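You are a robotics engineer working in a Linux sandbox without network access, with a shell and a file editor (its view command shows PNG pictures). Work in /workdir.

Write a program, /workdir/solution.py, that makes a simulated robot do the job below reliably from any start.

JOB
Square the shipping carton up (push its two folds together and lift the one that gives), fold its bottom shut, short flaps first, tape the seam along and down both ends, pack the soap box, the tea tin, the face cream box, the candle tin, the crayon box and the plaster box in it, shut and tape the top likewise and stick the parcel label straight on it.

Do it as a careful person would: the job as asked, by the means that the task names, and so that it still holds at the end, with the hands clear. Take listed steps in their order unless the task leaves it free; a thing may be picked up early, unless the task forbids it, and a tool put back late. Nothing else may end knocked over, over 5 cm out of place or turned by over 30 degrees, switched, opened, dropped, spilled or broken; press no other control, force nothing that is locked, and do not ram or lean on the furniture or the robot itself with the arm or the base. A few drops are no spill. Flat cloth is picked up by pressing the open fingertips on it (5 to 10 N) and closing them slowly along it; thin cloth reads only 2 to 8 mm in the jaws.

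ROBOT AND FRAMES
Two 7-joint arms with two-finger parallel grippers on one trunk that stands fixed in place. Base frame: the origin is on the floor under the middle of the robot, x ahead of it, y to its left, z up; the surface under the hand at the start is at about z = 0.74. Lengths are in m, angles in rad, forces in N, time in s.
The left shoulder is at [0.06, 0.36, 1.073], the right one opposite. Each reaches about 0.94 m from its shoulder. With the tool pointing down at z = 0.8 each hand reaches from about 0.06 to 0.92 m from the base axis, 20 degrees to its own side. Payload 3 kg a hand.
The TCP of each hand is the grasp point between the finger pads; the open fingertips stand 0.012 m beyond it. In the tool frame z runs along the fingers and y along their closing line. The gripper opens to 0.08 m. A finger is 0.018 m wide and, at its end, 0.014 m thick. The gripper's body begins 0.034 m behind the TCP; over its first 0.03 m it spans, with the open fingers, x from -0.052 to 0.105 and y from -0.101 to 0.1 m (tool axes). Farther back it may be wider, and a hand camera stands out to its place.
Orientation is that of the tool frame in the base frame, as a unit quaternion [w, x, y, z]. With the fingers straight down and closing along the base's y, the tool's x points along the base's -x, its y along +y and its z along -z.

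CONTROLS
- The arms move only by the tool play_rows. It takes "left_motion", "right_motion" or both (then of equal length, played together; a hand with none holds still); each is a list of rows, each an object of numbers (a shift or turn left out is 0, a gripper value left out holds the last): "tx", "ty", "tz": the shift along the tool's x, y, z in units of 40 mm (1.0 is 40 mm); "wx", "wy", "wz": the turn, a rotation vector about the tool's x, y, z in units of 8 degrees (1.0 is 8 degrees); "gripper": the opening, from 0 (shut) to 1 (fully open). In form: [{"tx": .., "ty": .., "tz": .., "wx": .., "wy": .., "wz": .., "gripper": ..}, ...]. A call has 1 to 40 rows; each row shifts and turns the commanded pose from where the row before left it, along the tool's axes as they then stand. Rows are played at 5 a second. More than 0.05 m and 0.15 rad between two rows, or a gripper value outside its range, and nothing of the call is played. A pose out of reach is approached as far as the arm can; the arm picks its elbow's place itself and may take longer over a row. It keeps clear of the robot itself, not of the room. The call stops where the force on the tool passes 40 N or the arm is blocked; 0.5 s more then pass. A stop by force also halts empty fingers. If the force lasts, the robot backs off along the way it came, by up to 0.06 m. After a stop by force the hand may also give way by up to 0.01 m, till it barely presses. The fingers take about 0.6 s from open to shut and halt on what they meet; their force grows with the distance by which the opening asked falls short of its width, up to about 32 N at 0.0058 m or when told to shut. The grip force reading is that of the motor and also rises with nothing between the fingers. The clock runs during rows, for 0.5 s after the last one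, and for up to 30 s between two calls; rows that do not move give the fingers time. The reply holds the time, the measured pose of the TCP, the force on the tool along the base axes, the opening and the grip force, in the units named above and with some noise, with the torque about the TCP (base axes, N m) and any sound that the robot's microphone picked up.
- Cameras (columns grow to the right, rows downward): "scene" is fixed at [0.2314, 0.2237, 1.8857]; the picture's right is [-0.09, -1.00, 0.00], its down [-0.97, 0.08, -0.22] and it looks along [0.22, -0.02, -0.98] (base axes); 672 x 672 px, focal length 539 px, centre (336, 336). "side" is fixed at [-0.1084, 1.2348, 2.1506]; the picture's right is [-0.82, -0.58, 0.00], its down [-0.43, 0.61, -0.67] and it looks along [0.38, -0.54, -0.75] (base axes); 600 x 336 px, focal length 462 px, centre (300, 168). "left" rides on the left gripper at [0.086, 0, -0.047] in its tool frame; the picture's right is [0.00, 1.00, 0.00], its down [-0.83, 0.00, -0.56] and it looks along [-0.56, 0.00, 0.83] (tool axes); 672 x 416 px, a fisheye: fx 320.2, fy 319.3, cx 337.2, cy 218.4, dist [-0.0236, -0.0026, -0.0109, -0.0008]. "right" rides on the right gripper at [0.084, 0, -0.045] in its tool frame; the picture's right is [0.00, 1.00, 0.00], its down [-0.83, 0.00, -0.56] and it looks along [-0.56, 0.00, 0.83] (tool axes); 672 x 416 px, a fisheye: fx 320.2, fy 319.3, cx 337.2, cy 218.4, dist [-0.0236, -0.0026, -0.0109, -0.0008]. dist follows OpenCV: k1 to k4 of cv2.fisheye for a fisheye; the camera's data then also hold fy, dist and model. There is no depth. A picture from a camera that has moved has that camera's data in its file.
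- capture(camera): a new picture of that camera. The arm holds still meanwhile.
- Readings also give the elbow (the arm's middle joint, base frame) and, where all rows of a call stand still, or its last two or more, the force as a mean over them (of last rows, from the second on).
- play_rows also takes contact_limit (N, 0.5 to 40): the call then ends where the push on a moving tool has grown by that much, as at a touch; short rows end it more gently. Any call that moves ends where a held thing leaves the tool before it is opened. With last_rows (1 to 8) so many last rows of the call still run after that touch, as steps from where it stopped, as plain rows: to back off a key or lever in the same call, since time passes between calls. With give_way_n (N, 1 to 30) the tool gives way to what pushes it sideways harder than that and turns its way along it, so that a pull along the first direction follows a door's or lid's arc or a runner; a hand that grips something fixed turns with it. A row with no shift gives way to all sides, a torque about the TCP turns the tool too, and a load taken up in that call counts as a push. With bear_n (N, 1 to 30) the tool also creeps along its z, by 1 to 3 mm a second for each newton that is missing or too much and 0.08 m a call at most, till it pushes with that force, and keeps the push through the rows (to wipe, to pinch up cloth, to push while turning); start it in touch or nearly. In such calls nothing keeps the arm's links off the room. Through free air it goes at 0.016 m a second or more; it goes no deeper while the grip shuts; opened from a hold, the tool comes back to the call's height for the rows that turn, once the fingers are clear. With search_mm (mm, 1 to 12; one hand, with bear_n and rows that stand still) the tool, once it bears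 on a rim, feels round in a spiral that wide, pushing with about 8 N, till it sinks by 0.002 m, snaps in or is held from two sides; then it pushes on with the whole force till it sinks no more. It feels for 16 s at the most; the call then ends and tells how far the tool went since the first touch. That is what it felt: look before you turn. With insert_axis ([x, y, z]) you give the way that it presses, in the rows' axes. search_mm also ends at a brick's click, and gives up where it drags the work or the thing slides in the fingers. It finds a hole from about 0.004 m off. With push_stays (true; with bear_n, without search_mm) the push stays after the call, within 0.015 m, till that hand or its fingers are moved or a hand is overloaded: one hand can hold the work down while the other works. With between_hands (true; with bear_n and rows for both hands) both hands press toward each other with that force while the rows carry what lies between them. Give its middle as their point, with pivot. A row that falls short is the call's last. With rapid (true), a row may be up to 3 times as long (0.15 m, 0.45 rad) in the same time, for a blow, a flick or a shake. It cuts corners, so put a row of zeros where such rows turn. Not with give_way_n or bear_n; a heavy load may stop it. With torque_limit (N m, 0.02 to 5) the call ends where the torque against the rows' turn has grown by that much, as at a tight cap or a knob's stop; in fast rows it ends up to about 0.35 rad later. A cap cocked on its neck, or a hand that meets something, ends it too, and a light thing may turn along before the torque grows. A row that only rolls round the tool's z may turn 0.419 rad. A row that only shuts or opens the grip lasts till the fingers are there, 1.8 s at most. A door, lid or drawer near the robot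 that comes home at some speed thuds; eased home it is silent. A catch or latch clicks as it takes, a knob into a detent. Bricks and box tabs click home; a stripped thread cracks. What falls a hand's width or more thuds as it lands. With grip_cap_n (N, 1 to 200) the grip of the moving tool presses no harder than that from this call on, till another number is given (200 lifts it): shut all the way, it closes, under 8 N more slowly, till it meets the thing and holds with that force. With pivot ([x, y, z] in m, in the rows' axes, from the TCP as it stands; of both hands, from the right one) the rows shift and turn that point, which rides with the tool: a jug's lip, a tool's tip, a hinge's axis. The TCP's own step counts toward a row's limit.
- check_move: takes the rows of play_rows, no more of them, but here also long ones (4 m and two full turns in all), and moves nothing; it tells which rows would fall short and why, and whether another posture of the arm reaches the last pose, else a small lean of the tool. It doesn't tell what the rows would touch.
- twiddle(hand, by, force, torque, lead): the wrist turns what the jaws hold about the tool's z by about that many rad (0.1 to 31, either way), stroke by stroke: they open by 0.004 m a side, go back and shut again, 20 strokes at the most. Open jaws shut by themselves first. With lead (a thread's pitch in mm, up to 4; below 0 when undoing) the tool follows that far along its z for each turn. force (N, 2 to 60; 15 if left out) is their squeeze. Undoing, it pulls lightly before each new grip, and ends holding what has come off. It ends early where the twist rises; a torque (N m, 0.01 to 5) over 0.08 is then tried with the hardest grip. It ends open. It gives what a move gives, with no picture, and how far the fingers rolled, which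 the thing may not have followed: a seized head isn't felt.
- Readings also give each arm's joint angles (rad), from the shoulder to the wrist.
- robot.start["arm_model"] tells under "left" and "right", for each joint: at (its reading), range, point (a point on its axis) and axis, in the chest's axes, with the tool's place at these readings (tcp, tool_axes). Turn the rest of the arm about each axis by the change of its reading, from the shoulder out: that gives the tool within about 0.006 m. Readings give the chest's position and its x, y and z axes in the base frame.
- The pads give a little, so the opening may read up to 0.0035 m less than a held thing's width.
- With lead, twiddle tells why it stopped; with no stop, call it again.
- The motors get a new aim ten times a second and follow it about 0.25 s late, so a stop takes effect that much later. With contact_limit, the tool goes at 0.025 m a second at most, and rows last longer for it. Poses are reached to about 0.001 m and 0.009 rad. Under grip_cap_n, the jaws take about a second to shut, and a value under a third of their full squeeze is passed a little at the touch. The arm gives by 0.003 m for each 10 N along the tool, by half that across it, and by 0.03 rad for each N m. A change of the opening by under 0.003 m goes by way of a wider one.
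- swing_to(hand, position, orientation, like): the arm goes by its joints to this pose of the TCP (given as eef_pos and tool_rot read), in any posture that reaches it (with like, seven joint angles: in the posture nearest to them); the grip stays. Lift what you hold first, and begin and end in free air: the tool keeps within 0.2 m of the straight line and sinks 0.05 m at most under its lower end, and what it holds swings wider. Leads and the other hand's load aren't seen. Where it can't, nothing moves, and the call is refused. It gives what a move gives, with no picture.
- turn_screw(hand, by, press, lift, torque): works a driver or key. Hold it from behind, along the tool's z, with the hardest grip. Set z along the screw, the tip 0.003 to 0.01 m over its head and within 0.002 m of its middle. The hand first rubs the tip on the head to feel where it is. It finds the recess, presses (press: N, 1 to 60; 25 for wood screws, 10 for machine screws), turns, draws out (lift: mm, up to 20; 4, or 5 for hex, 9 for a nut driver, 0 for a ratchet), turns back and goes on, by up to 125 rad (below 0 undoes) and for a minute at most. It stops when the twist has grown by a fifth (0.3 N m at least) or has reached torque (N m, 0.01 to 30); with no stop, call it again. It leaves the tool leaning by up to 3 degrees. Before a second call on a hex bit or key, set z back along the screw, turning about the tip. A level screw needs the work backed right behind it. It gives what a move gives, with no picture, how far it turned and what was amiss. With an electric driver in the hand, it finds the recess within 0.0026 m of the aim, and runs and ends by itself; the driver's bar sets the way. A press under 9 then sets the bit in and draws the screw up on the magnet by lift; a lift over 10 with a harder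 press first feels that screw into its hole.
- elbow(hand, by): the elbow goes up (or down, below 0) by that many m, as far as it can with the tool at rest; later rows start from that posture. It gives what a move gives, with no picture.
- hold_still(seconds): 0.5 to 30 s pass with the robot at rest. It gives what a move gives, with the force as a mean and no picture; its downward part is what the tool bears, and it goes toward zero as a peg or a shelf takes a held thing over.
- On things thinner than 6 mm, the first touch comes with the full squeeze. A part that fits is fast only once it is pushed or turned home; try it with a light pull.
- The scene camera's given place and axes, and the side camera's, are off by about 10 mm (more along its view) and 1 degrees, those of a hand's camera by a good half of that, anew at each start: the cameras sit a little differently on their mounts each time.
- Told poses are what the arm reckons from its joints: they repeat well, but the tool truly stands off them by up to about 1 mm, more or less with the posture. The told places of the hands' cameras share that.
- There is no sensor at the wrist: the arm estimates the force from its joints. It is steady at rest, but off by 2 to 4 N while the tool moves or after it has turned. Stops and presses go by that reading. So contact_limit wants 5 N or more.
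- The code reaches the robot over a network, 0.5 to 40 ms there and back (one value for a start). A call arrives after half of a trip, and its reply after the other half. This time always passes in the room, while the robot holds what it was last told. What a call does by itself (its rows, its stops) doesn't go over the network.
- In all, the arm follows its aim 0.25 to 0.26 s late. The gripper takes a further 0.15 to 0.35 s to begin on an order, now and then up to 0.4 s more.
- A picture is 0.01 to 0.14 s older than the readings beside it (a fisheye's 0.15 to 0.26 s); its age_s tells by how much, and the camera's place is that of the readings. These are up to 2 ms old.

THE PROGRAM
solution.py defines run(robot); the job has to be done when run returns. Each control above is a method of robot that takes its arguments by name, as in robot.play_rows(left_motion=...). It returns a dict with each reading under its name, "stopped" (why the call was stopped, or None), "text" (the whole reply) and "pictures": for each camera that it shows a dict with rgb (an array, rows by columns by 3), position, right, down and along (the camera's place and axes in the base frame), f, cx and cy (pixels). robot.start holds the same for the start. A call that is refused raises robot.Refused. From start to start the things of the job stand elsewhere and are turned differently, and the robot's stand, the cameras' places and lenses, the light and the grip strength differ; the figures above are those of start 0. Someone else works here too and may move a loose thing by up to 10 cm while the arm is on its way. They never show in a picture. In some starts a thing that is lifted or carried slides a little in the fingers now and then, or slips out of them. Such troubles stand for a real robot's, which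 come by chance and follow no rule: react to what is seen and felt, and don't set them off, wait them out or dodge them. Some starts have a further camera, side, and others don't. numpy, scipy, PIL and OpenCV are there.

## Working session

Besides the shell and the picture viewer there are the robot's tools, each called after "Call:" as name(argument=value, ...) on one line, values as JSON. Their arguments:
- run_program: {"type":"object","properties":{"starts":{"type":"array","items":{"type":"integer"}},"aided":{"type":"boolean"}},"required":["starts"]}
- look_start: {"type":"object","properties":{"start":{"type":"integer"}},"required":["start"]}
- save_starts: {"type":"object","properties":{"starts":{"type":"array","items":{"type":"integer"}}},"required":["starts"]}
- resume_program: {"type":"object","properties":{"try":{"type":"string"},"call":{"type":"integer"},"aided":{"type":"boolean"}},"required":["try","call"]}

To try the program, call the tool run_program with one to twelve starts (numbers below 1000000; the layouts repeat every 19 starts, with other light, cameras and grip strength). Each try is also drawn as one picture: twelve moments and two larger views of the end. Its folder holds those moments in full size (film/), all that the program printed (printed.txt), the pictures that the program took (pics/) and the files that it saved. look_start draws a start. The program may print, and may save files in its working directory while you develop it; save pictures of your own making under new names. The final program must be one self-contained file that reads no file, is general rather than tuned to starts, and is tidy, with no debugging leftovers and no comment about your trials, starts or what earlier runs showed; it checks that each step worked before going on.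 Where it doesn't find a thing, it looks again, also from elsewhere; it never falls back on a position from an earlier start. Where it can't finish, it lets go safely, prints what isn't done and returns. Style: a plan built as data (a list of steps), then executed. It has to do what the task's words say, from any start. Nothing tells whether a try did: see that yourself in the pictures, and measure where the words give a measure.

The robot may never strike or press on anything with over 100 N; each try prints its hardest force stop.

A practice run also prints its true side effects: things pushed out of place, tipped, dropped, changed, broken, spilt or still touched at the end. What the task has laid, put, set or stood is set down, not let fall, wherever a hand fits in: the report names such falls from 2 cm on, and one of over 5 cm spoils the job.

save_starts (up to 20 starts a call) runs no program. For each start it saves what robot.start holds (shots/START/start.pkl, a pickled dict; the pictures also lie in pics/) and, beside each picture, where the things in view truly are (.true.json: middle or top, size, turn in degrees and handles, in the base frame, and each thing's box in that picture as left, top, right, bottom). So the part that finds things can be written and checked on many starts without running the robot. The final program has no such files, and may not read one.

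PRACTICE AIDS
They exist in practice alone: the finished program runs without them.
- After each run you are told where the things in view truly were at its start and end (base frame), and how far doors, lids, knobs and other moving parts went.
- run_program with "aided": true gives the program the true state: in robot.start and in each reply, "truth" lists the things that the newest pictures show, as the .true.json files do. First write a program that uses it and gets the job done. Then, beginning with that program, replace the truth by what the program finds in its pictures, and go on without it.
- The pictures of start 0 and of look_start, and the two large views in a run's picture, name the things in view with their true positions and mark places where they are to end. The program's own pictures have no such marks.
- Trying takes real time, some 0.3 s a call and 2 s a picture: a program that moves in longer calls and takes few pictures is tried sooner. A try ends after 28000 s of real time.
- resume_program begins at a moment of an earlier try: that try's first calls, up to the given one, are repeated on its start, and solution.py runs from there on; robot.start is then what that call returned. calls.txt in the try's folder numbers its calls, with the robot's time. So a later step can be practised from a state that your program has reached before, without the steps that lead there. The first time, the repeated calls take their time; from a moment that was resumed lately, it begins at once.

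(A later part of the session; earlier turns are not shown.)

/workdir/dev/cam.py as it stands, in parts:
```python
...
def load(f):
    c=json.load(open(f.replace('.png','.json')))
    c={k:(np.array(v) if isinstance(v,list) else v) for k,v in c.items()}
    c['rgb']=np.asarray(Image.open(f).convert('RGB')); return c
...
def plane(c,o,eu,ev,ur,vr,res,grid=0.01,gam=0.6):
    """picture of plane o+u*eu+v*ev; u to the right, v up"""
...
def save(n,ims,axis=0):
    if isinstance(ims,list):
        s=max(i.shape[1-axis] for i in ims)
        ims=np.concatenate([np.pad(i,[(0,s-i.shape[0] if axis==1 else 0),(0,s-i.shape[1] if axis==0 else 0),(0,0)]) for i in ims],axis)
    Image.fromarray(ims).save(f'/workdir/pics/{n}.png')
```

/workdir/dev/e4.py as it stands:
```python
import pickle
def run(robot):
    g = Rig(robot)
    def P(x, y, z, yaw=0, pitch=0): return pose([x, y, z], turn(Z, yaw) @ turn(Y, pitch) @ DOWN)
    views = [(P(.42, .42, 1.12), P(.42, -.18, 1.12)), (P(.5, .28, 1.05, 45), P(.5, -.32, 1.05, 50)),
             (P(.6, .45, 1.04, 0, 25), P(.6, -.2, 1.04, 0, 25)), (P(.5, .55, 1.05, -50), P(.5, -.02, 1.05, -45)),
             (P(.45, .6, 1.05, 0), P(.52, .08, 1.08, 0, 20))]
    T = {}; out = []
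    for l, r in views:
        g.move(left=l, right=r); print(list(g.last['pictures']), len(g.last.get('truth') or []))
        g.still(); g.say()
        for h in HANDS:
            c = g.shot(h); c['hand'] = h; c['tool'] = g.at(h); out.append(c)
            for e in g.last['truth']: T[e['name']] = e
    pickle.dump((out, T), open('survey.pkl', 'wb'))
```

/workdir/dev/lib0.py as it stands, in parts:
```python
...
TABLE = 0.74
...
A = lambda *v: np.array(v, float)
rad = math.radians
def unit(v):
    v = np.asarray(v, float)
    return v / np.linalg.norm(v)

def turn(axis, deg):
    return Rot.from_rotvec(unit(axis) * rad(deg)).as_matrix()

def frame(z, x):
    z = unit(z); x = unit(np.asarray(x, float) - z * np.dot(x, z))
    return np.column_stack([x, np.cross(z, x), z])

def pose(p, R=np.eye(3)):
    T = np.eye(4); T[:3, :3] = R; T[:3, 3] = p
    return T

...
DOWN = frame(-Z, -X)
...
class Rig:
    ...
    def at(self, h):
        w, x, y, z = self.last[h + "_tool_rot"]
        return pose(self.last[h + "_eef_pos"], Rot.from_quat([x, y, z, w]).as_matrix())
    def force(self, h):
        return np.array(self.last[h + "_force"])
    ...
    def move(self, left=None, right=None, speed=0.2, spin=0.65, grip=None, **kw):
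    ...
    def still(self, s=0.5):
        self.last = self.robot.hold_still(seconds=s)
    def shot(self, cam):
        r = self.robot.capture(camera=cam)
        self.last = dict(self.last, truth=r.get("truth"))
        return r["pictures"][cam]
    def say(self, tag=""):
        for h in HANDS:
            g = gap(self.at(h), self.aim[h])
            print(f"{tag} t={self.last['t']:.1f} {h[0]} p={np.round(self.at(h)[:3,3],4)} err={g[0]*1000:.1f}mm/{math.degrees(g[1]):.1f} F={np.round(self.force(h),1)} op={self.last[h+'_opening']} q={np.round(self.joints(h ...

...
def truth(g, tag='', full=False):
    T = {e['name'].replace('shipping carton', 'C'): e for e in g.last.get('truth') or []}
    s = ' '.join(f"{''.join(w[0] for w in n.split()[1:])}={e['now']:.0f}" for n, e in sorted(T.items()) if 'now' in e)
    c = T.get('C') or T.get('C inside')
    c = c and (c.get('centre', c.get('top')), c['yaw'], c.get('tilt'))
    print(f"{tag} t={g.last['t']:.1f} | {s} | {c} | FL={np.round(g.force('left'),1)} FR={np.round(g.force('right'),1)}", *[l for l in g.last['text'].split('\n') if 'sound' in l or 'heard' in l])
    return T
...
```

```bash
cd /workdir/dev
cat >> lib0.py <<'EOF'
import builtins
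def print(*a, **k):
    with open('log.txt', 'a') as f: builtins.print(*a, file=f, **k)
EOF
python3 - <<'EOF'
from cam import *
ims=[]
for s in range(19):
    c=load(f'../shots/{s}/pics/000_scene.png')
    im=plane(c,(0,0,0.745),(0,-1,0),(1,0,0),(-0.85,0.65),(0.15,1.05),0.003,grid=0)
    for x in np.arange(0.2,1.05,0.1):
        for y in np.arange(-0.6,0.85,0.1):
            cv2.drawMarker(im,(int((0.85-y)/.003),int((1.05-x)/.003)),(255,0,0) if abs(y)>.01 and abs(x-.5)>.01 else (0,255,0),0,3)
    cv2.putText(im,str(s),(3,18),0,0.7,(255,255,0),2); ims.append(im)
ims.append(ims[0]*0)
save('a',[np.hstack(ims[i:i+4]) for i in range(0,20,4)])
EOF
python3 - <<'EOF'
import pickle
for s in (0,1,2,12,17,18):
    o,T=pickle.load(open(f'/workdir/runs/005_start{s}/survey.pkl','rb'))
    print(s,[(n,T[n]['centre'],T[n]['yaw'],T[n].get('handles')) for n in ('carton leaflet','blue tape gun','label feeder') if n in T])
EOF
```

```text
0 [('carton leaflet', [0.808, 0.063, 0.873], -102.0, None), ('blue tape gun', [0.472, -0.166, 0.769], 3.0, [[0.38, -0.188, 0.769]]), ('label feeder', [0.504, -0.328, 0.777], -106.0, None)]
1 [('carton leaflet', [0.802, 0.221, 0.873], -88.0, None), ('blue tape gun', [0.462, -0.17, 0.769], 5.0, [[0.371, -0.196, 0.769]]), ('label feeder', [0.519, -0.326, 0.777], -91.0, None)]
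2 [('blue tape gun', [0.617, -0.361, 0.769], -4.0, [[0.522, -0.371, 0.769]]), ('label feeder', [0.651, -0.523, 0.777], -88.0, None)]
12 [('blue tape gun', [0.586, -0.202, 0.769], -9.0, [[0.491, -0.205, 0.769]]), ('label feeder', [0.666, -0.373, 0.777], -101.0, None)]
17 [('blue tape gun', [0.664, -0.239, 0.769], -3.0, [[0.57, -0.251, 0.769]]), ('label feeder', [0.701, -0.43, 0.777], -85.0, None)]
18 [('blue tape gun', [0.443, -0.157, 0.769], 3.0, [[0.35, -0.179, 0.769]]), ('label feeder', [0.5, -0.376, 0.777], -85.0, None)]
```

View /workdir/pics/a.png

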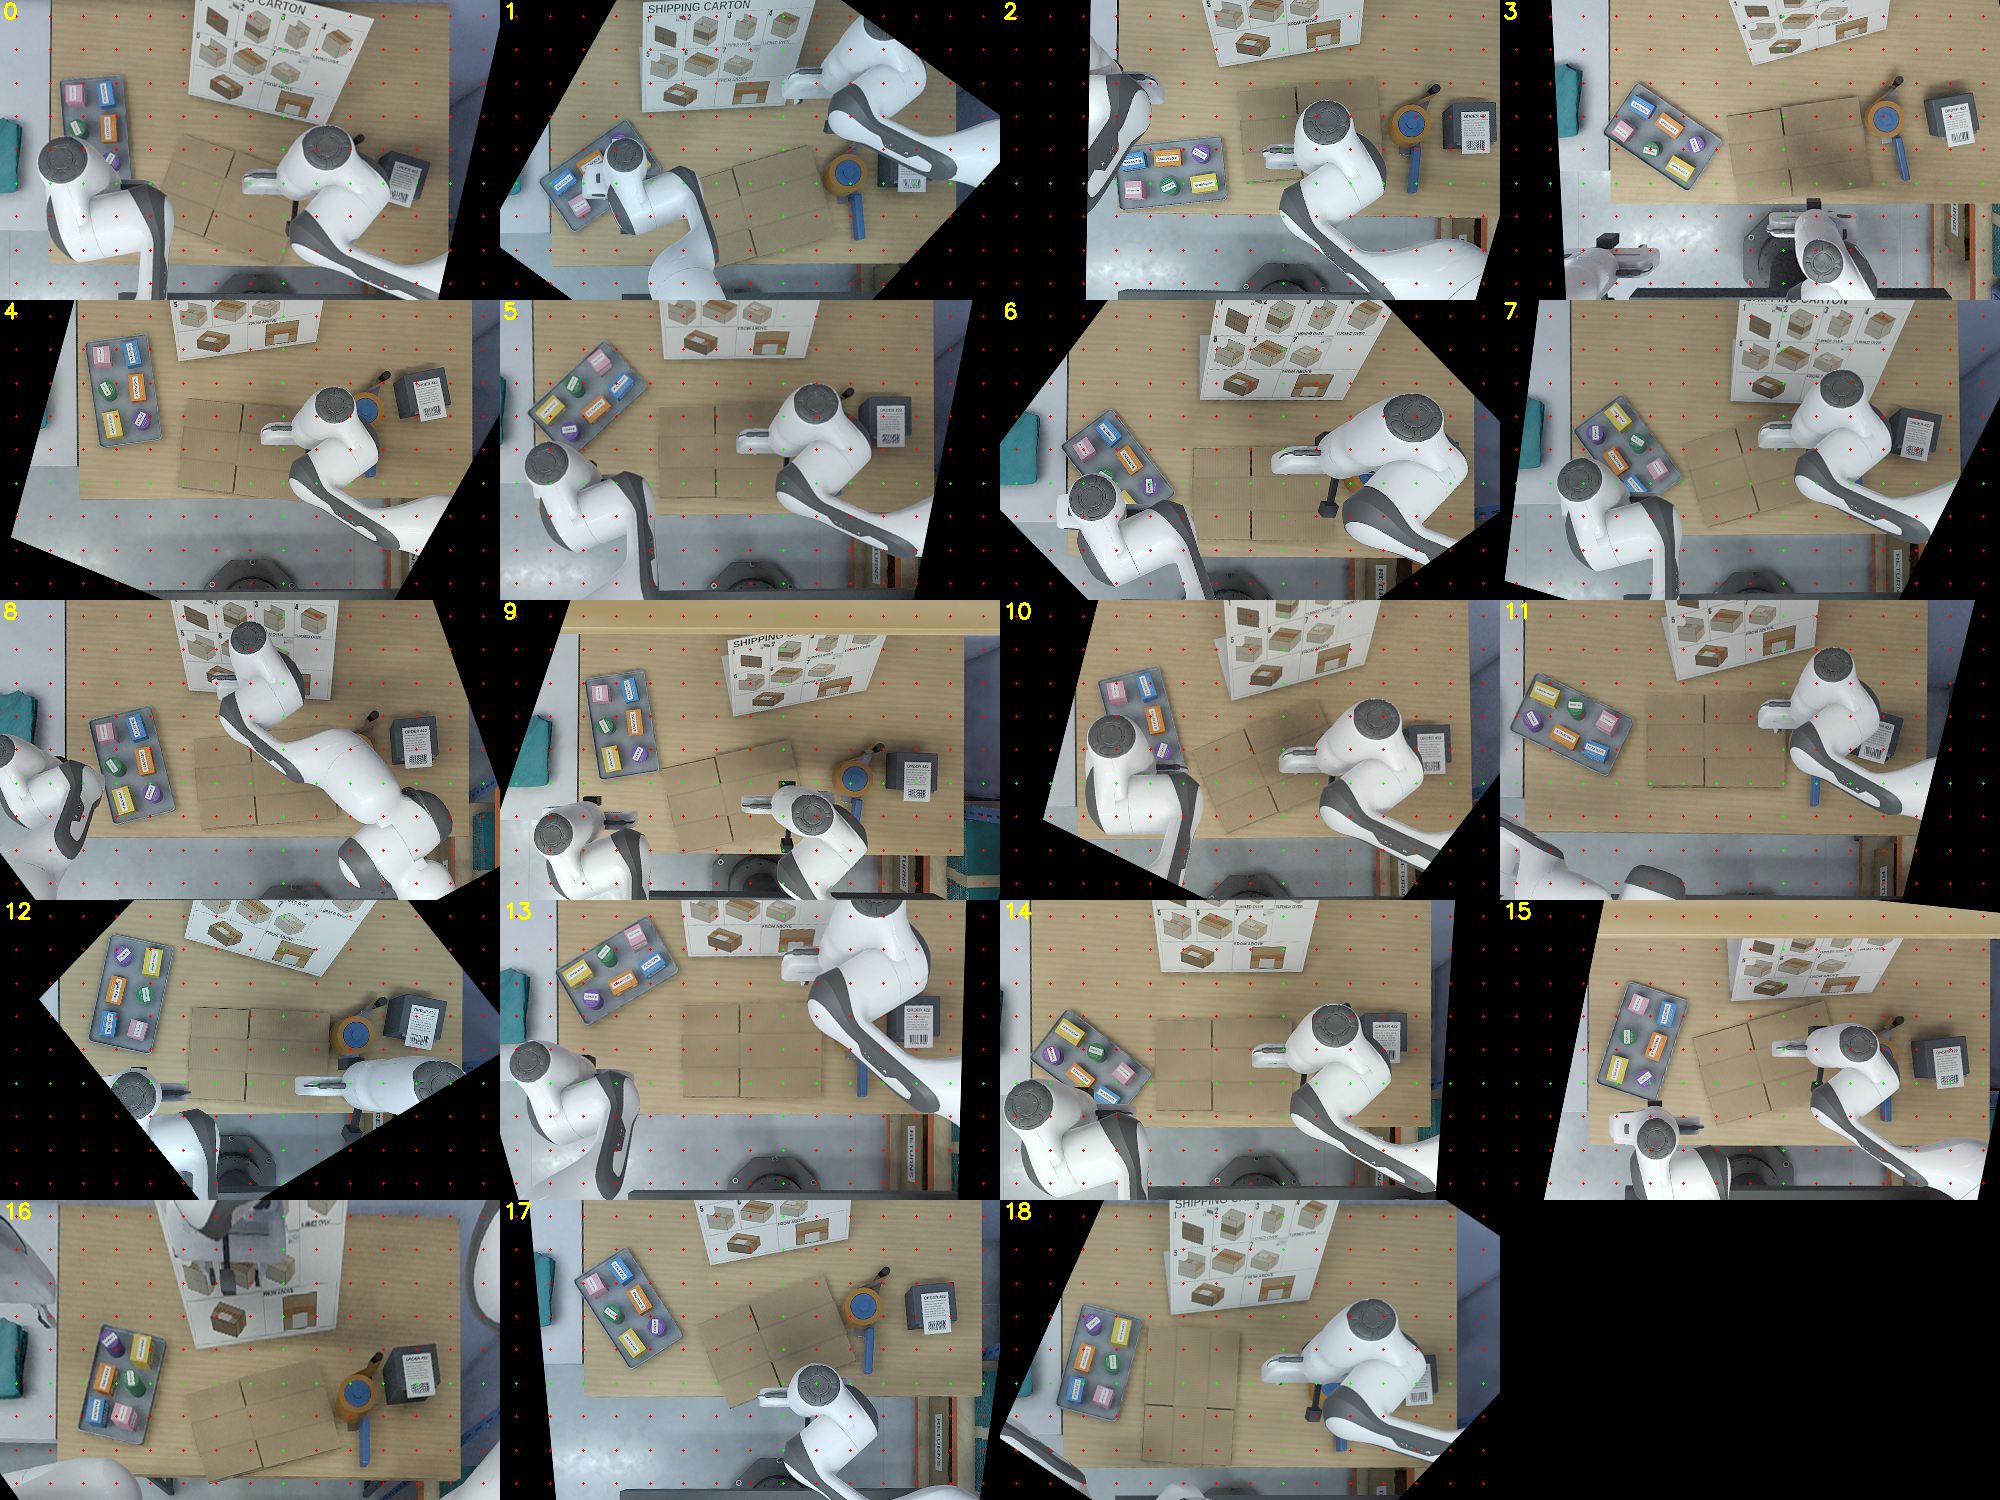

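```bash
cd /workdir/dev
cat > e3.py <<'EOF'
def run(robot):
    g = Rig(robot)
    C = A(0.583, 0.21, TABLE); e = -Y
    R = frame(-Z, Y)
    def L(s, h, R=R): return pose(C + e * s + Z * (h + 0.012), R)
    g.move(left=L(-0.2, 0.25), right=L(0.085, 0.15, DOWN))
    g.move(right=L(0.085, 0.02, DOWN)); g.still(); truth(g, 'above')
    g.move(right=L(0.085, 0.0, DOWN), speed=0.02, contact_limit=6); g.say('table'); truth(g, 'press')
    h = g.at('right')[2, 3] - 0.752
    g.move(right=L(0.085, h - 0.002, DOWN)); g.still(); g.say(); truth(g, 'press')
    C = C + A(-0.04, 0.06, 0)
    g.move(right=L(0.085, h - 0.002, DOWN), speed=0.08); truth(g, 'dragged')
    g.move(right=L(0.085, 0.1, DOWN)); T = truth(g, 'up')
    C = A(*T['C']['centre'][:2], TABLE)
    g.move(left=L(-0.14, 0.15), right=L(0.305, 0.15), grip={'left': 0.04, 'right': 0.04}); g.say()
    g.move(left=L(-0.14, 0.01), right=L(0.305, 0.01)); g.say()
    g.move(left=L(-0.131, 0.001), right=L(0.305, 0.003)); g.still(); g.say(); truth(g, 'down')
    f0 = g.force('left')
    for s in (0.301, 0.299, 0.298, 0.297, 0.296, 0.295, 0.294, 0.293, 0.292):
        g.move(right=L(s, 0.003)); g.still(); truth(g, f'push {s} {g.at("right")[:3,3]} {g.at("left")[:3,3]}')
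        if g.force('left')[1] - f0[1] > 6: break
    s0 = s - 0.17 * math.cos(rad(2))
    def arc(a, extra=0): return L(s0 + 0.17 * math.cos(rad(a)) + extra, 0.003 + 0.17 * (math.sin(rad(a)) - math.sin(rad(2))) - min(0.01, max(0, a - 20) * 0.0005))
    prev = 2
    for a in (6, 12, 20, 30, 45, 60):
        g.move(right=[arc(b) for b in np.linspace(prev, a, 6)[1:]], speed=0.05); prev = a
        g.still(); truth(g, f'arc {a}')
    g.shot('left'); g.shot('side'); truth(g)
    for b in (55, 50, 45, 40, 35, 30, 25, 20):
        g.move(right=arc(b, 0.003), speed=0.05); truth(g, f'back {b}')
    g.still(3); truth(g, 'back')
EOF
cat lib0.py e3.py > ../solution.py
cat > last <<'EOF'
#!/bin/bash
d=$(ls -d /workdir/runs/* | tail -1); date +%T; echo $d; cut -c1-${1:-220} $d/log.txt
EOF
chmod +x last
```

```text
(no output)
```

Call:
run_program(starts=[13], aided=true)

```text
start 13: the program ran to its end; ended at 55 s after 47 calls; force stops 1, the hardest at 44 N; side effects: none; picture: runs/006_start13/film.png
truly, at the start (base frame, m): shipping carton middle [0.583, 0.21, 0.742], turned -90.0 degrees; soap box middle [0.805, 0.63, 0.758], turned -57.0 degrees; shipping carton inside top [0.538, 0.21, 0.828], turned -90.0 degrees; tea tin middle [0.855, 0.544, 0.765], turned -40.0 degrees; face cream box middle [0.905, 0.457, 0.765], turned -64.0 degrees; candle tin middle [0.731, 0.587, 0.761], turned -95.0 degrees; crayon box middle [0.781, 0.5, 0.754], turned -62.0 degrees; plaster box middle [0.831, 0.414, 0.757], turned -56.0 degrees; parcel label middle [0.632, -0.33, 0.815], turned -90.0 degrees; shipping carton back top flap middle [0.677, 0.04, 0.752], turned to 0.0 degrees (shut 90.0, open 0.0); shipping carton back wall middle [0.583,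 0.04, 0.752], turned to 178.0 degrees (shut 90.0, open 0.0); shipping carton left bottom flap middle [0.493, 0.245, 0.749], turned to 0.0 degrees (shut 90.0, open 0.0); blue tape gun middle [0.598, -0.175, 0.769], turned 0.0 degrees; shipping carton left wall middle [0.583, 0.245, 0.749], turned to 2.0 degrees (shut 90.0, open 0.0); shipping carton back bottom flap middle [0.489, 0.04, 0.752], turned to 0.0 degrees (shut 90.0, open 0.0); shipping carton front bottom flap middle [0.489, 0.21, 0.742], turned to 0.0 degrees (shut 90.0, open 0.0)
truly, at the end (base frame, m): shipping carton middle [0.567, 0.268, 0.742], turned -95.0 degrees; soap box middle [0.805, 0.63, 0.758], turned -57.0 degrees; shipping carton inside top [0.523, 0.272, 0.828], turned -95.0 degrees; tea tin middle [0.855, 0.544, 0.765], turned -40.0 degrees; face cream box middle [0.905, 0.457, 0.765], turned -64.0 degrees; candle tin middle [0.731, 0.587, 0.761], turned -95.0 degrees; crayon box middle [0.781, 0.5, 0.754], turned -62.0 degrees; plaster box middle [0.831, 0.414, 0.757], turned -56.0 degrees; parcel label middle [0.632, -0.33, 0.815], turned -90.0 degrees; shipping carton left wall middle [0.57, 0.303, 0.749], turned to 2.0 degrees (shut 90.0, open 0.0); shipping carton left bottom flap middle [0.48, 0.31, 0.748], turned to 0.2 degrees (shut 90.0, open 0.0); shipping carton left top flap middle [0.66, 0.295, 0.748], turned to 0.2 degrees (shut 90.0, open 0.0); shipping carton back wall middle [0.553, 0.099, 0.752], turned to 178.0 degrees (shut 90.0, open 0.0); blue tape gun middle [0.598, -0.175, 0.769], turned 0.0 degrees; shipping carton front bottom flap middle [0.473, 0.276, 0.742], turned to 0.0 degrees (shut 90.0, open 0.0); shipping carton back top flap middle [0.646, 0.091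, 0.751], turned to 0.4 degrees (shut 90.0, open 0.0)
truly, parts that move: shipping carton back top flap turns from 90 (shut) to 0 (open) degrees: 0 at the start, 0 to 0.4 on the way, 0.4 at the end; shipping carton back wall turns from 90 (shut) to 0 (open) degrees: 178 at the start, 178 to 178 on the way, 178 at the end; shipping carton left bottom flap turns from 90 (shut) to 0 (open) degrees: 0 at the start, 0 to 0.2 on the way, 0.2 at the end; shipping carton left wall turns from 90 (shut) to 0 (open) degrees: 2 at the start, 2 to 2 on the way, 2 at the end; shipping carton back bottom flap turns from 90 (shut) to 0 (open) degrees: 0 at the start, 0 to 0 on the way, 0 at the end; shipping carton front bottom flap turns from 90 (shut) to 0 (open) degrees: 0 at the start, 0 to 0.1 on the way, 0 at the end; shipping carton front top flap turns from 90 (shut) to 0 (open) degrees: 0 at the start, 0 to 0 on the way, 0 at the end; shipping carton left top flap turns from 90 (shut) to 0 (open) degrees: 0 at the start, 0 to 0.2 on the way, 0.2 at the end
```

```bash
/workdir/dev/last
```

```text
00:39:28
/workdir/runs/006_start13
above t=5.6 | bbf=0 btf=0 bw=178 fbf=0 ftf=0 lbf=0 lw=2 | ([0.583, 0.21, 0.742], -90.0, 0) | FL=[ 2.4 -1.7 -1.7] FR=[-0.2  0.2 -1.1]
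STOP stopped in row 3 (right hand): the force on the tool changed by as much as was asked; the commanded pose now lies on the row's line, as far along as the tool got
table t=6.8 l p=[0.5828 0.4103 1.0017] err=0.5mm/0.4 F=[ 1.9 -0.9 -2.5] op=0.0801 q=[-0.13  0.01  0.04  2.24 -0.    0.88 -1.66]
table t=6.8 r p=[0.583  0.1254 0.7658] err=0.0mm/0.0 F=[1.2 0.1 0.7] op=0.0801 q=[ 0.67  0.93  0.1   1.46 -0.12  0.76  0.81]
press t=6.8 | bbf=0 btf=0 bw=178 fbf=0 ftf=0 lbf=0 lw=2 | ([0.583, 0.21, 0.742], -90.0, 0) | FL=[ 1.9 -0.9 -2.5] FR=[1.2 0.1 0.7]
 t=8.6 l p=[0.5827 0.4103 1.0018] err=0.5mm/0.4 F=[ 1.1 -1.3 -1.6] op=0.0801 q=[-0.13  0.01  0.04  2.24 -0.    0.88 -1.66]
 t=8.6 r p=[0.583  0.1252 0.7657] err=1.9mm/0.2 F=[0.6 1.2 3.6] op=0.0798 q=[ 0.67  0.93  0.1   1.46 -0.12  0.76  0.81]
press t=8.6 | bbf=0 btf=0 bw=178 fbf=0 ftf=0 lbf=0 lw=2 | ([0.583, 0.21, 0.742], -90.0, 0) | FL=[ 1.1 -1.3 -1.6] FR=[0.6 1.2 3.6]
dragged t=10.1 | bbf=0 btf=0 bw=178 fbf=0 ftf=0 lbf=0 lw=2 | ([0.566, 0.254, 0.742], -96.0, 0) | FL=[ 1.6 -2.1 -2.9] FR=[ 1.7 -2.   5.5]
up t=11.2 | bbf=0 btf=0 bw=178 fbf=0 ftf=0 lbf=0 lw=2 | ([0.566, 0.254, 0.742], -96.0, 0) | FL=[ 1.5 -2.7 -1.8] FR=[ 1.  -1.8  0.6]
 t=14.3 l p=[0.5656 0.3953 0.9014] err=1.5mm/0.4 F=[ 2.8  0.  -1.7] op=0.04 q=[-0.12  0.15  0.05  2.38 -0.02  0.61 -1.63]
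 t=14.3 r p=[ 0.5664 -0.0511  0.901 ] err=1.1mm/0.5 F=[ 2.3  1.5 -2.2] op=0.04 q=[ 0.76  0.36 -0.22  2.06  0.12  0.72  2.03]
 t=15.7 l p=[0.5673 0.3954 0.7623] err=1.9mm/0.4 F=[ 1.6 -1.8 -1.3] op=0.04 q=[-0.1   0.5   0.03  2.33 -0.05  0.3  -1.6 ]
 t=15.7 r p=[ 0.566  -0.051   0.7617] err=0.3mm/0.4 F=[ 0.3  0.6 -1.6] op=0.04 q=[ 0.86  0.68 -0.29  2.    0.39  0.51  1.86]
 t=17.4 l p=[0.567  0.3862 0.7531] err=1.6mm/0.4 F=[ 2.3 -0.6 -2.1] op=0.04 q=[-0.09  0.53  0.03  2.33 -0.06  0.28 -1.58]
 t=17.4 r p=[ 0.5662 -0.0511  0.754 ] err=1.0mm/0.3 F=[ 0.4  0.3 -2.4] op=0.04 q=[ 0.85  0.7  -0.28  2.    0.4   0.5   1.85]
down t=17.4 | btf=0 bw=178 fbf=0 lbf=0 ltf=0 lw=2 | ([0.566, 0.253, 0.742], -96.0, 0) | FL=[ 2.3 -0.6 -2.1] FR=[ 0.4  0.3 -2.4]
push 0.301 [ 0.566  -0.0475  0.7542] [0.5669 0.3867 0.7531] t=19.1 | btf=0 bw=178 fbf=0 lbf=0 ltf=0 lw=2 | ([0.566, 0.253, 0.742], -96.0, 0) | FL=[ 2.4  0.8 -2.6] FR=[ 0.7 -2.3 -2.2]
push 0.299 [ 0.5663 -0.0465  0.754 ] [0.5664 0.3873 0.753 ] t=20.9 | btf=0 bw=178 fbf=0 lbf=0 ltf=0 lw=2 | ([0.566, 0.254, 0.742], -96.0, 0) | FL=[ 0.7  3.9 -1.6] FR=[ 1.3 -3.9 -2.1]
push 0.298 [ 0.5666 -0.0461  0.754 ] [0.5663 0.3875 0.753 ] t=22.6 | btf=0 bw=178 fbf=0 lbf=0 ltf=0 lw=2 | ([0.566, 0.255, 0.742], -96.0, 0) | FL=[ 2.3  3.8 -2. ] FR=[ 1.4 -4.3 -1.8]
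push 0.297 [ 0.567  -0.0455  0.7538] [0.5664 0.3881 0.7531] t=24.4 | btf=0 bw=178 fbf=0 lbf=0 ltf=0 lw=2 | ([0.566, 0.255, 0.742], -96.0, 0) | FL=[ 2.3  4.5 -1.1] FR=[ 1.6 -5.4 -1.8]
push 0.296 [ 0.5674 -0.045   0.7538] [0.5663 0.3883 0.7532] t=26.1 | btf=0 bw=178 fbf=0 lbf=0 ltf=0 lw=2 | ([0.566, 0.255, 0.742], -96.0, 0) | FL=[ 2.3  5.2 -1.6] FR=[ 1.6 -5.6 -1.2]
push 0.295 [ 0.5669 -0.0443  0.7539] [0.5662 0.3887 0.7532] t=27.9 | btf=0 bw=178 fbf=0 lbf=0 ltf=0 lw=2 | ([0.566, 0.256, 0.742], -96.0, 0) | FL=[ 0.8  6.  -2.1] FR=[ 2.3 -6.9 -0.7]
arc 6 t=30.4 | btf=0 bw=178 fbf=0 lbf=0 ltf=0 lw=2 | ([0.566, 0.256, 0.745], -96.0, 2) | FL=[ 0.   6.7 -1.2] FR=[ 2.5 -6.7 -3.4]
arc 12 t=33.0 | btf=0 bw=178 fbf=0 lbf=0 ltf=0 lw=2 | ([0.566, 0.257, 0.75], -96.0, 4) | FL=[ 1.   6.4 -1.8] FR=[ 1.8 -8.9 -1.9]
arc 20 t=35.5 | btf=0 bw=178 fbf=0 lbf=0 ltf=0 lw=2 | ([0.566, 0.259, 0.757], -96.0, 7) | FL=[ 0.9 10.2 -2. ] FR=[  2.  -11.9  -1.9]
arc 30 t=38.0 | btf=0 bw=178 fbf=0 lbf=0 ltf=0 lw=2 | ([0.566, 0.264, 0.764], -96.0, 10) | FL=[-1.3 18.2 -3.1] FR=[  3.9 -20.6  -0.5]
STOP stopped in row 5 (right hand): the force on the tool passed its limit at 44 N (the readings are from after the stop); the commanded pose is now the measured one
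arc 45 t=40.6 | btf=0 bw=178 fbf=0 ftf=0 lbf=0 ltf=0 lw=2 | ([0.567, 0.268, 0.742], -95.0, 0) | FL=[ 1.3 -1.9 -3.1] FR=[ 1.2  0.7 -1.9]
arc 60 t=43.8 | btf=0 bw=178 fbf=0 ftf=0 lbf=0 ltf=0 lw=2 | ([0.567, 0.268, 0.742], -95.0, 0) | FL=[ 3.3 -0.5 -1.7] FR=[ 1.3  0.4 -1.5]
 t=43.8 | btf=0 bw=178 fbf=0 ftf=0 lbf=0 ltf=0 lw=2 | ([0.567, 0.268, 0.742], -95.0, 0) | FL=[ 3.3 -0.5 -1.7] FR=[ 1.3  0.4 -1.5]
back 55 t=44.7 | btf=0 bw=178 fbf=0 ftf=0 lbf=0 ltf=0 lw=2 | ([0.567, 0.268, 0.742], -95.0, 0) | FL=[ 1.9 -1.4 -1.7] FR=[ 2.3  1.1 -2.6]
back 50 t=45.7 | btf=0 bw=178 fbf=0 ftf=0 lbf=0 ltf=0 lw=2 | ([0.567, 0.268, 0.742], -95.0, 0) | FL=[ 3.3 -2.  -3.6] FR=[ 2.   1.  -2.6]
back 45 t=46.6 | btf=0 bw=178 fbf=0 ftf=0 lbf=0 ltf=0 lw=2 | ([0.567, 0.268, 0.742], -95.0, 0) | FL=[ 2.5 -1.6 -2.8] FR=[ 1.9  1.8 -1.8]
back 40 t=47.5 | btf=0 bw=178 fbf=0 ftf=0 lbf=0 ltf=0 lw=2 | ([0.567, 0.268, 0.742], -95.0, 0) | FL=[ 1.9 -0.9 -2.8] FR=[ 1.6  2.2 -2.1]
back 35 t=48.5 | btf=0 bw=178 fbf=0 ftf=0 lbf=0 ltf=0 lw=2 | ([0.567, 0.268, 0.742], -95.0, 0) | FL=[ 1.3 -0.7 -1.8] FR=[ 1.9  2.2 -2.1]
back 30 t=49.4 | btf=0 bw=178 fbf=0 ftf=0 lbf=0 ltf=0 lw=2 | ([0.567, 0.268, 0.742], -95.0, 0) | FL=[ 1.6 -2.3 -2.3] FR=[ 1.3  1.1 -2. ]
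back 25 t=50.3 | btf=0 bw=178 fbf=0 lbf=0 ltf=0 lw=2 | ([0.567, 0.268, 0.742], -95.0, 0) | FL=[ 1.5 -1.1 -3.2] FR=[ 2.   1.1 -0.9]
back 20 t=51.2 | btf=0 bw=178 fbf=0 lbf=0 ltf=0 lw=2 | ([0.567, 0.268, 0.742], -95.0, 0) | FL=[ 2.1 -0.5 -1.8] FR=[ 1.8  1.2 -2.8]
back t=54.8 | btf=0 bw=178 fbf=0 lbf=0 ltf=0 lw=2 | ([0.567, 0.268, 0.742], -95.0, 0) | FL=[ 1.8 -0.8 -2.6] FR=[ 2.2  0.9 -2.7]
```

```bash
cd /workdir/dev; sed -i "s/={e\['now'\]:.0f}/={e['now']:g}/" lib0.py
cat >> lib0.py <<'EOF'

def flat_pose(g):
    T = {e['name']: e for e in g.last['truth']}
    c = T['shipping carton inside']; e = turn(Z, c['yaw']) @ X
    if 'shipping carton' in T: C = A(*T['shipping carton']['centre'][:2], TABLE)
    else: C = A(*c['top'][:2], TABLE) + np.cross(Z, e) * 0.0445
    if 'shipping carton back wall' in T: e = unit(A(*T['shipping carton back wall']['pivot'][:2], TABLE) - C)
    return C, e
EOF
cat > e3.py <<'EOF'
def run(robot):
    g = Rig(robot)
    C, e = flat_pose(g)
    def L(s, h, R): return pose(C + e * s + Z * (h + 0.012), R)
    g.move(left=L(-0.2, 0.25, frame(-Z, Y)), right=L(0.085, 0.15, DOWN))
    g.move(right=L(0.085, 0.015, DOWN))
    g.last = robot.play_rows(right_motion=[{'tx': 0}] * 6, bear_n=12); g.say(); g.aim['right'] = g.at('right')
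    g.move(right=pose(A(-0.04, 0.06, 0)) @ g.aim['right'], speed=0.06, bear_n=12); truth(g, 'dragged'); g.say()
    g.aim['right'] = g.at('right')
    g.move(right=pose(Z * .1) @ g.aim['right']); truth(g, 'up'); g.say()
    for ll, lh, rl, rh in ((10, 0.0035, 10, 0.0095), (5, 0.002, 15, 0.007), (10, .0035, -10, 0.003)):
        C, e = flat_pose(g); n = np.cross(Z, e)
        RL = turn(n, -ll) @ frame(-Z, -e); RR = turn(n, rl) @ frame(-Z, -e)
        def PL(s, h): return pose(C + e * s + Z * h, RL) @ pose([0.009, 0, -0.012])
        def PR(s, h): return pose(C + e * s + Z * h, RR) @ pose([-0.009, 0, -0.012])
        g.move(left=PL(-0.128, 0.06), right=PR(0.298, 0.06), grip={'left': 0.03, 'right': 0.03})
        g.move(left=PL(-0.128, lh), right=PR(0.298, rh), speed=0.1); g.still(); g.say()
        f0 = g.force('left') - g.force('right')
        def sq(): return -(g.force('left') - g.force('right') - f0) @ e / 2
        def rep(tag):
            T = truth(g, f"{tag} sq={sq():.1f} gap={((g.at('right') @ A(.009,0,.012,1) - g.at('left') @ A(-.009,0,.012,1))[:3] @ e):.4f}")
            return T['C left wall']['now'] if 'C left wall' in T else 180 - T['C back wall']['now']
        g.move(left=PL(-0.118, lh), right=PR(0.288, rh), speed=0.02); rep('touch')
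        g.move(left=PL(-0.117, lh), right=PR(0.286, rh + 0.015), speed=0.02); a = rep('lift')
        s = 0.286
        while sq() < 28 and a < 8 and s > 0.265:
            s -= 0.002; g.move(right=PR(s, rh + 0.015)); a = rep(f'{s:.3f}')
        if a >= 8: break
        g.move(left=PL(-0.118, lh), right=PR(0.288, rh), speed=0.03)
        g.move(left=[PL(-0.128, lh), PL(-0.128, 0.05)], right=[PR(0.298, rh), PR(0.298, 0.05)], speed=0.1)
    else: return
    def arc(a): return PR(0.12 + 0.17 * math.cos(rad(a)), rh + 0.17 * (math.sin(rad(a)) - math.sin(rad(2))))
    prev = 8
    for a in (15, 30, 45, 60):
        g.move(right=[arc(b) for b in np.linspace(prev, a, 5)[1:]], speed=0.05); prev = a
        rep(f'arc {a}')
    g.shot('left'); g.shot('side')
EOF
cat lib0.py e3.py > ../solution.py
```

```text
(no output)
```

Call:
run_program(starts=[13], aided=true)

```text
start 13: the program ran to its end; ended at 60 s after 57 calls; force stops 1, the hardest at 40 N; side effects: none; picture: runs/007_start13/film.png
truly, at the start (base frame, m): shipping carton middle [0.583, 0.21, 0.742], turned -90.0 degrees; soap box middle [0.805, 0.63, 0.758], turned -57.0 degrees; shipping carton inside top [0.538, 0.21, 0.828], turned -90.0 degrees; tea tin middle [0.855, 0.544, 0.765], turned -40.0 degrees; face cream box middle [0.905, 0.457, 0.765], turned -64.0 degrees; candle tin middle [0.731, 0.587, 0.761], turned -95.0 degrees; crayon box middle [0.781, 0.5, 0.754], turned -62.0 degrees; plaster box middle [0.831, 0.414, 0.757], turned -56.0 degrees; parcel label middle [0.632, -0.33, 0.815], turned -90.0 degrees; shipping carton back top flap middle [0.677, 0.04, 0.752], turned to 0.0 degrees (shut 90.0, open 0.0); shipping carton back wall middle [0.583, 0.04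, 0.752], turned to 178.0 degrees (shut 90.0, open 0.0); shipping carton left bottom flap middle [0.493, 0.245, 0.749], turned to 0.0 degrees (shut 90.0, open 0.0); blue tape gun middle [0.598, -0.175, 0.769], turned 0.0 degrees; shipping carton left wall middle [0.583, 0.245, 0.749], turned to 2.0 degrees (shut 90.0, open 0.0); shipping carton back bottom flap middle [0.489, 0.04, 0.752], turned to 0.0 degrees (shut 90.0, open 0.0); shipping carton front bottom flap middle [0.489, 0.21, 0.742], turned to 0.0 degrees (shut 90.0, open 0.0)
truly, at the end (base frame, m): shipping carton middle [0.551, 0.265, 0.742], turned -90.0 degrees; soap box middle [0.805, 0.63, 0.758], turned -57.0 degrees; shipping carton inside top [0.507, 0.265, 0.828], turned -90.0 degrees; tea tin middle [0.855, 0.544, 0.765], turned -40.0 degrees; face cream box middle [0.905, 0.457, 0.765], turned -64.0 degrees; candle tin middle [0.731, 0.587, 0.761], turned -95.0 degrees; crayon box middle [0.781, 0.5, 0.754], turned -62.0 degrees; plaster box middle [0.831, 0.414, 0.757], turned -56.0 degrees; parcel label middle [0.632, -0.33, 0.815], turned -90.0 degrees; shipping carton left wall middle [0.551, 0.3, 0.749], turned to 2.0 degrees (shut 90.0, open 0.0); shipping carton back wall middle [0.551, 0.095, 0.752], turned to 178.0 degrees (shut 90.0, open 0.0); shipping carton left top flap middle [0.641, 0.3, 0.749], turned to 0.0 degrees (shut 90.0, open 0.0); shipping carton left bottom flap middle [0.461, 0.3, 0.749], turned to 0.0 degrees (shut 90.0, open 0.0); blue tape gun middle [0.598, -0.175, 0.769], turned 0.0 degrees; shipping carton back bottom flap middle [0.457, 0.095, 0.752], turned to 0.0 degrees (shut 90.0, open 0.0); shipping carton back top flap middle [0.645, 0.095, 0.752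], turned to 0.0 degrees (shut 90.0, open 0.0)
truly, parts that move: shipping carton back top flap turns from 90 (shut) to 0 (open) degrees: 0 at the start, 0 to 0 on the way, 0 at the end; shipping carton back wall turns from 90 (shut) to 0 (open) degrees: 178 at the start, 173.2 to 178 on the way, 178 at the end; shipping carton left bottom flap turns from 90 (shut) to 0 (open) degrees: 0 at the start, 0 to 0 on the way, 0 at the end; shipping carton left wall turns from 90 (shut) to 0 (open) degrees: 2 at the start, 2 to 6.8 on the way, 2 at the end; shipping carton back bottom flap turns from 90 (shut) to 0 (open) degrees: 0 at the start, 0 to 0 on the way, 0 at the end; shipping carton front bottom flap turns from 90 (shut) to 0 (open) degrees: 0 at the start, 0 to 0.1 on the way, 0.1 at the end; shipping carton front top flap turns from 90 (shut) to 0 (open) degrees: 0 at the start, 0 to 0.1 on the way, 0.1 at the end; shipping carton left top flap turns from 90 (shut) to 0 (open) degrees: 0 at the start, 0 to 0 on the way, 0 at the end
```

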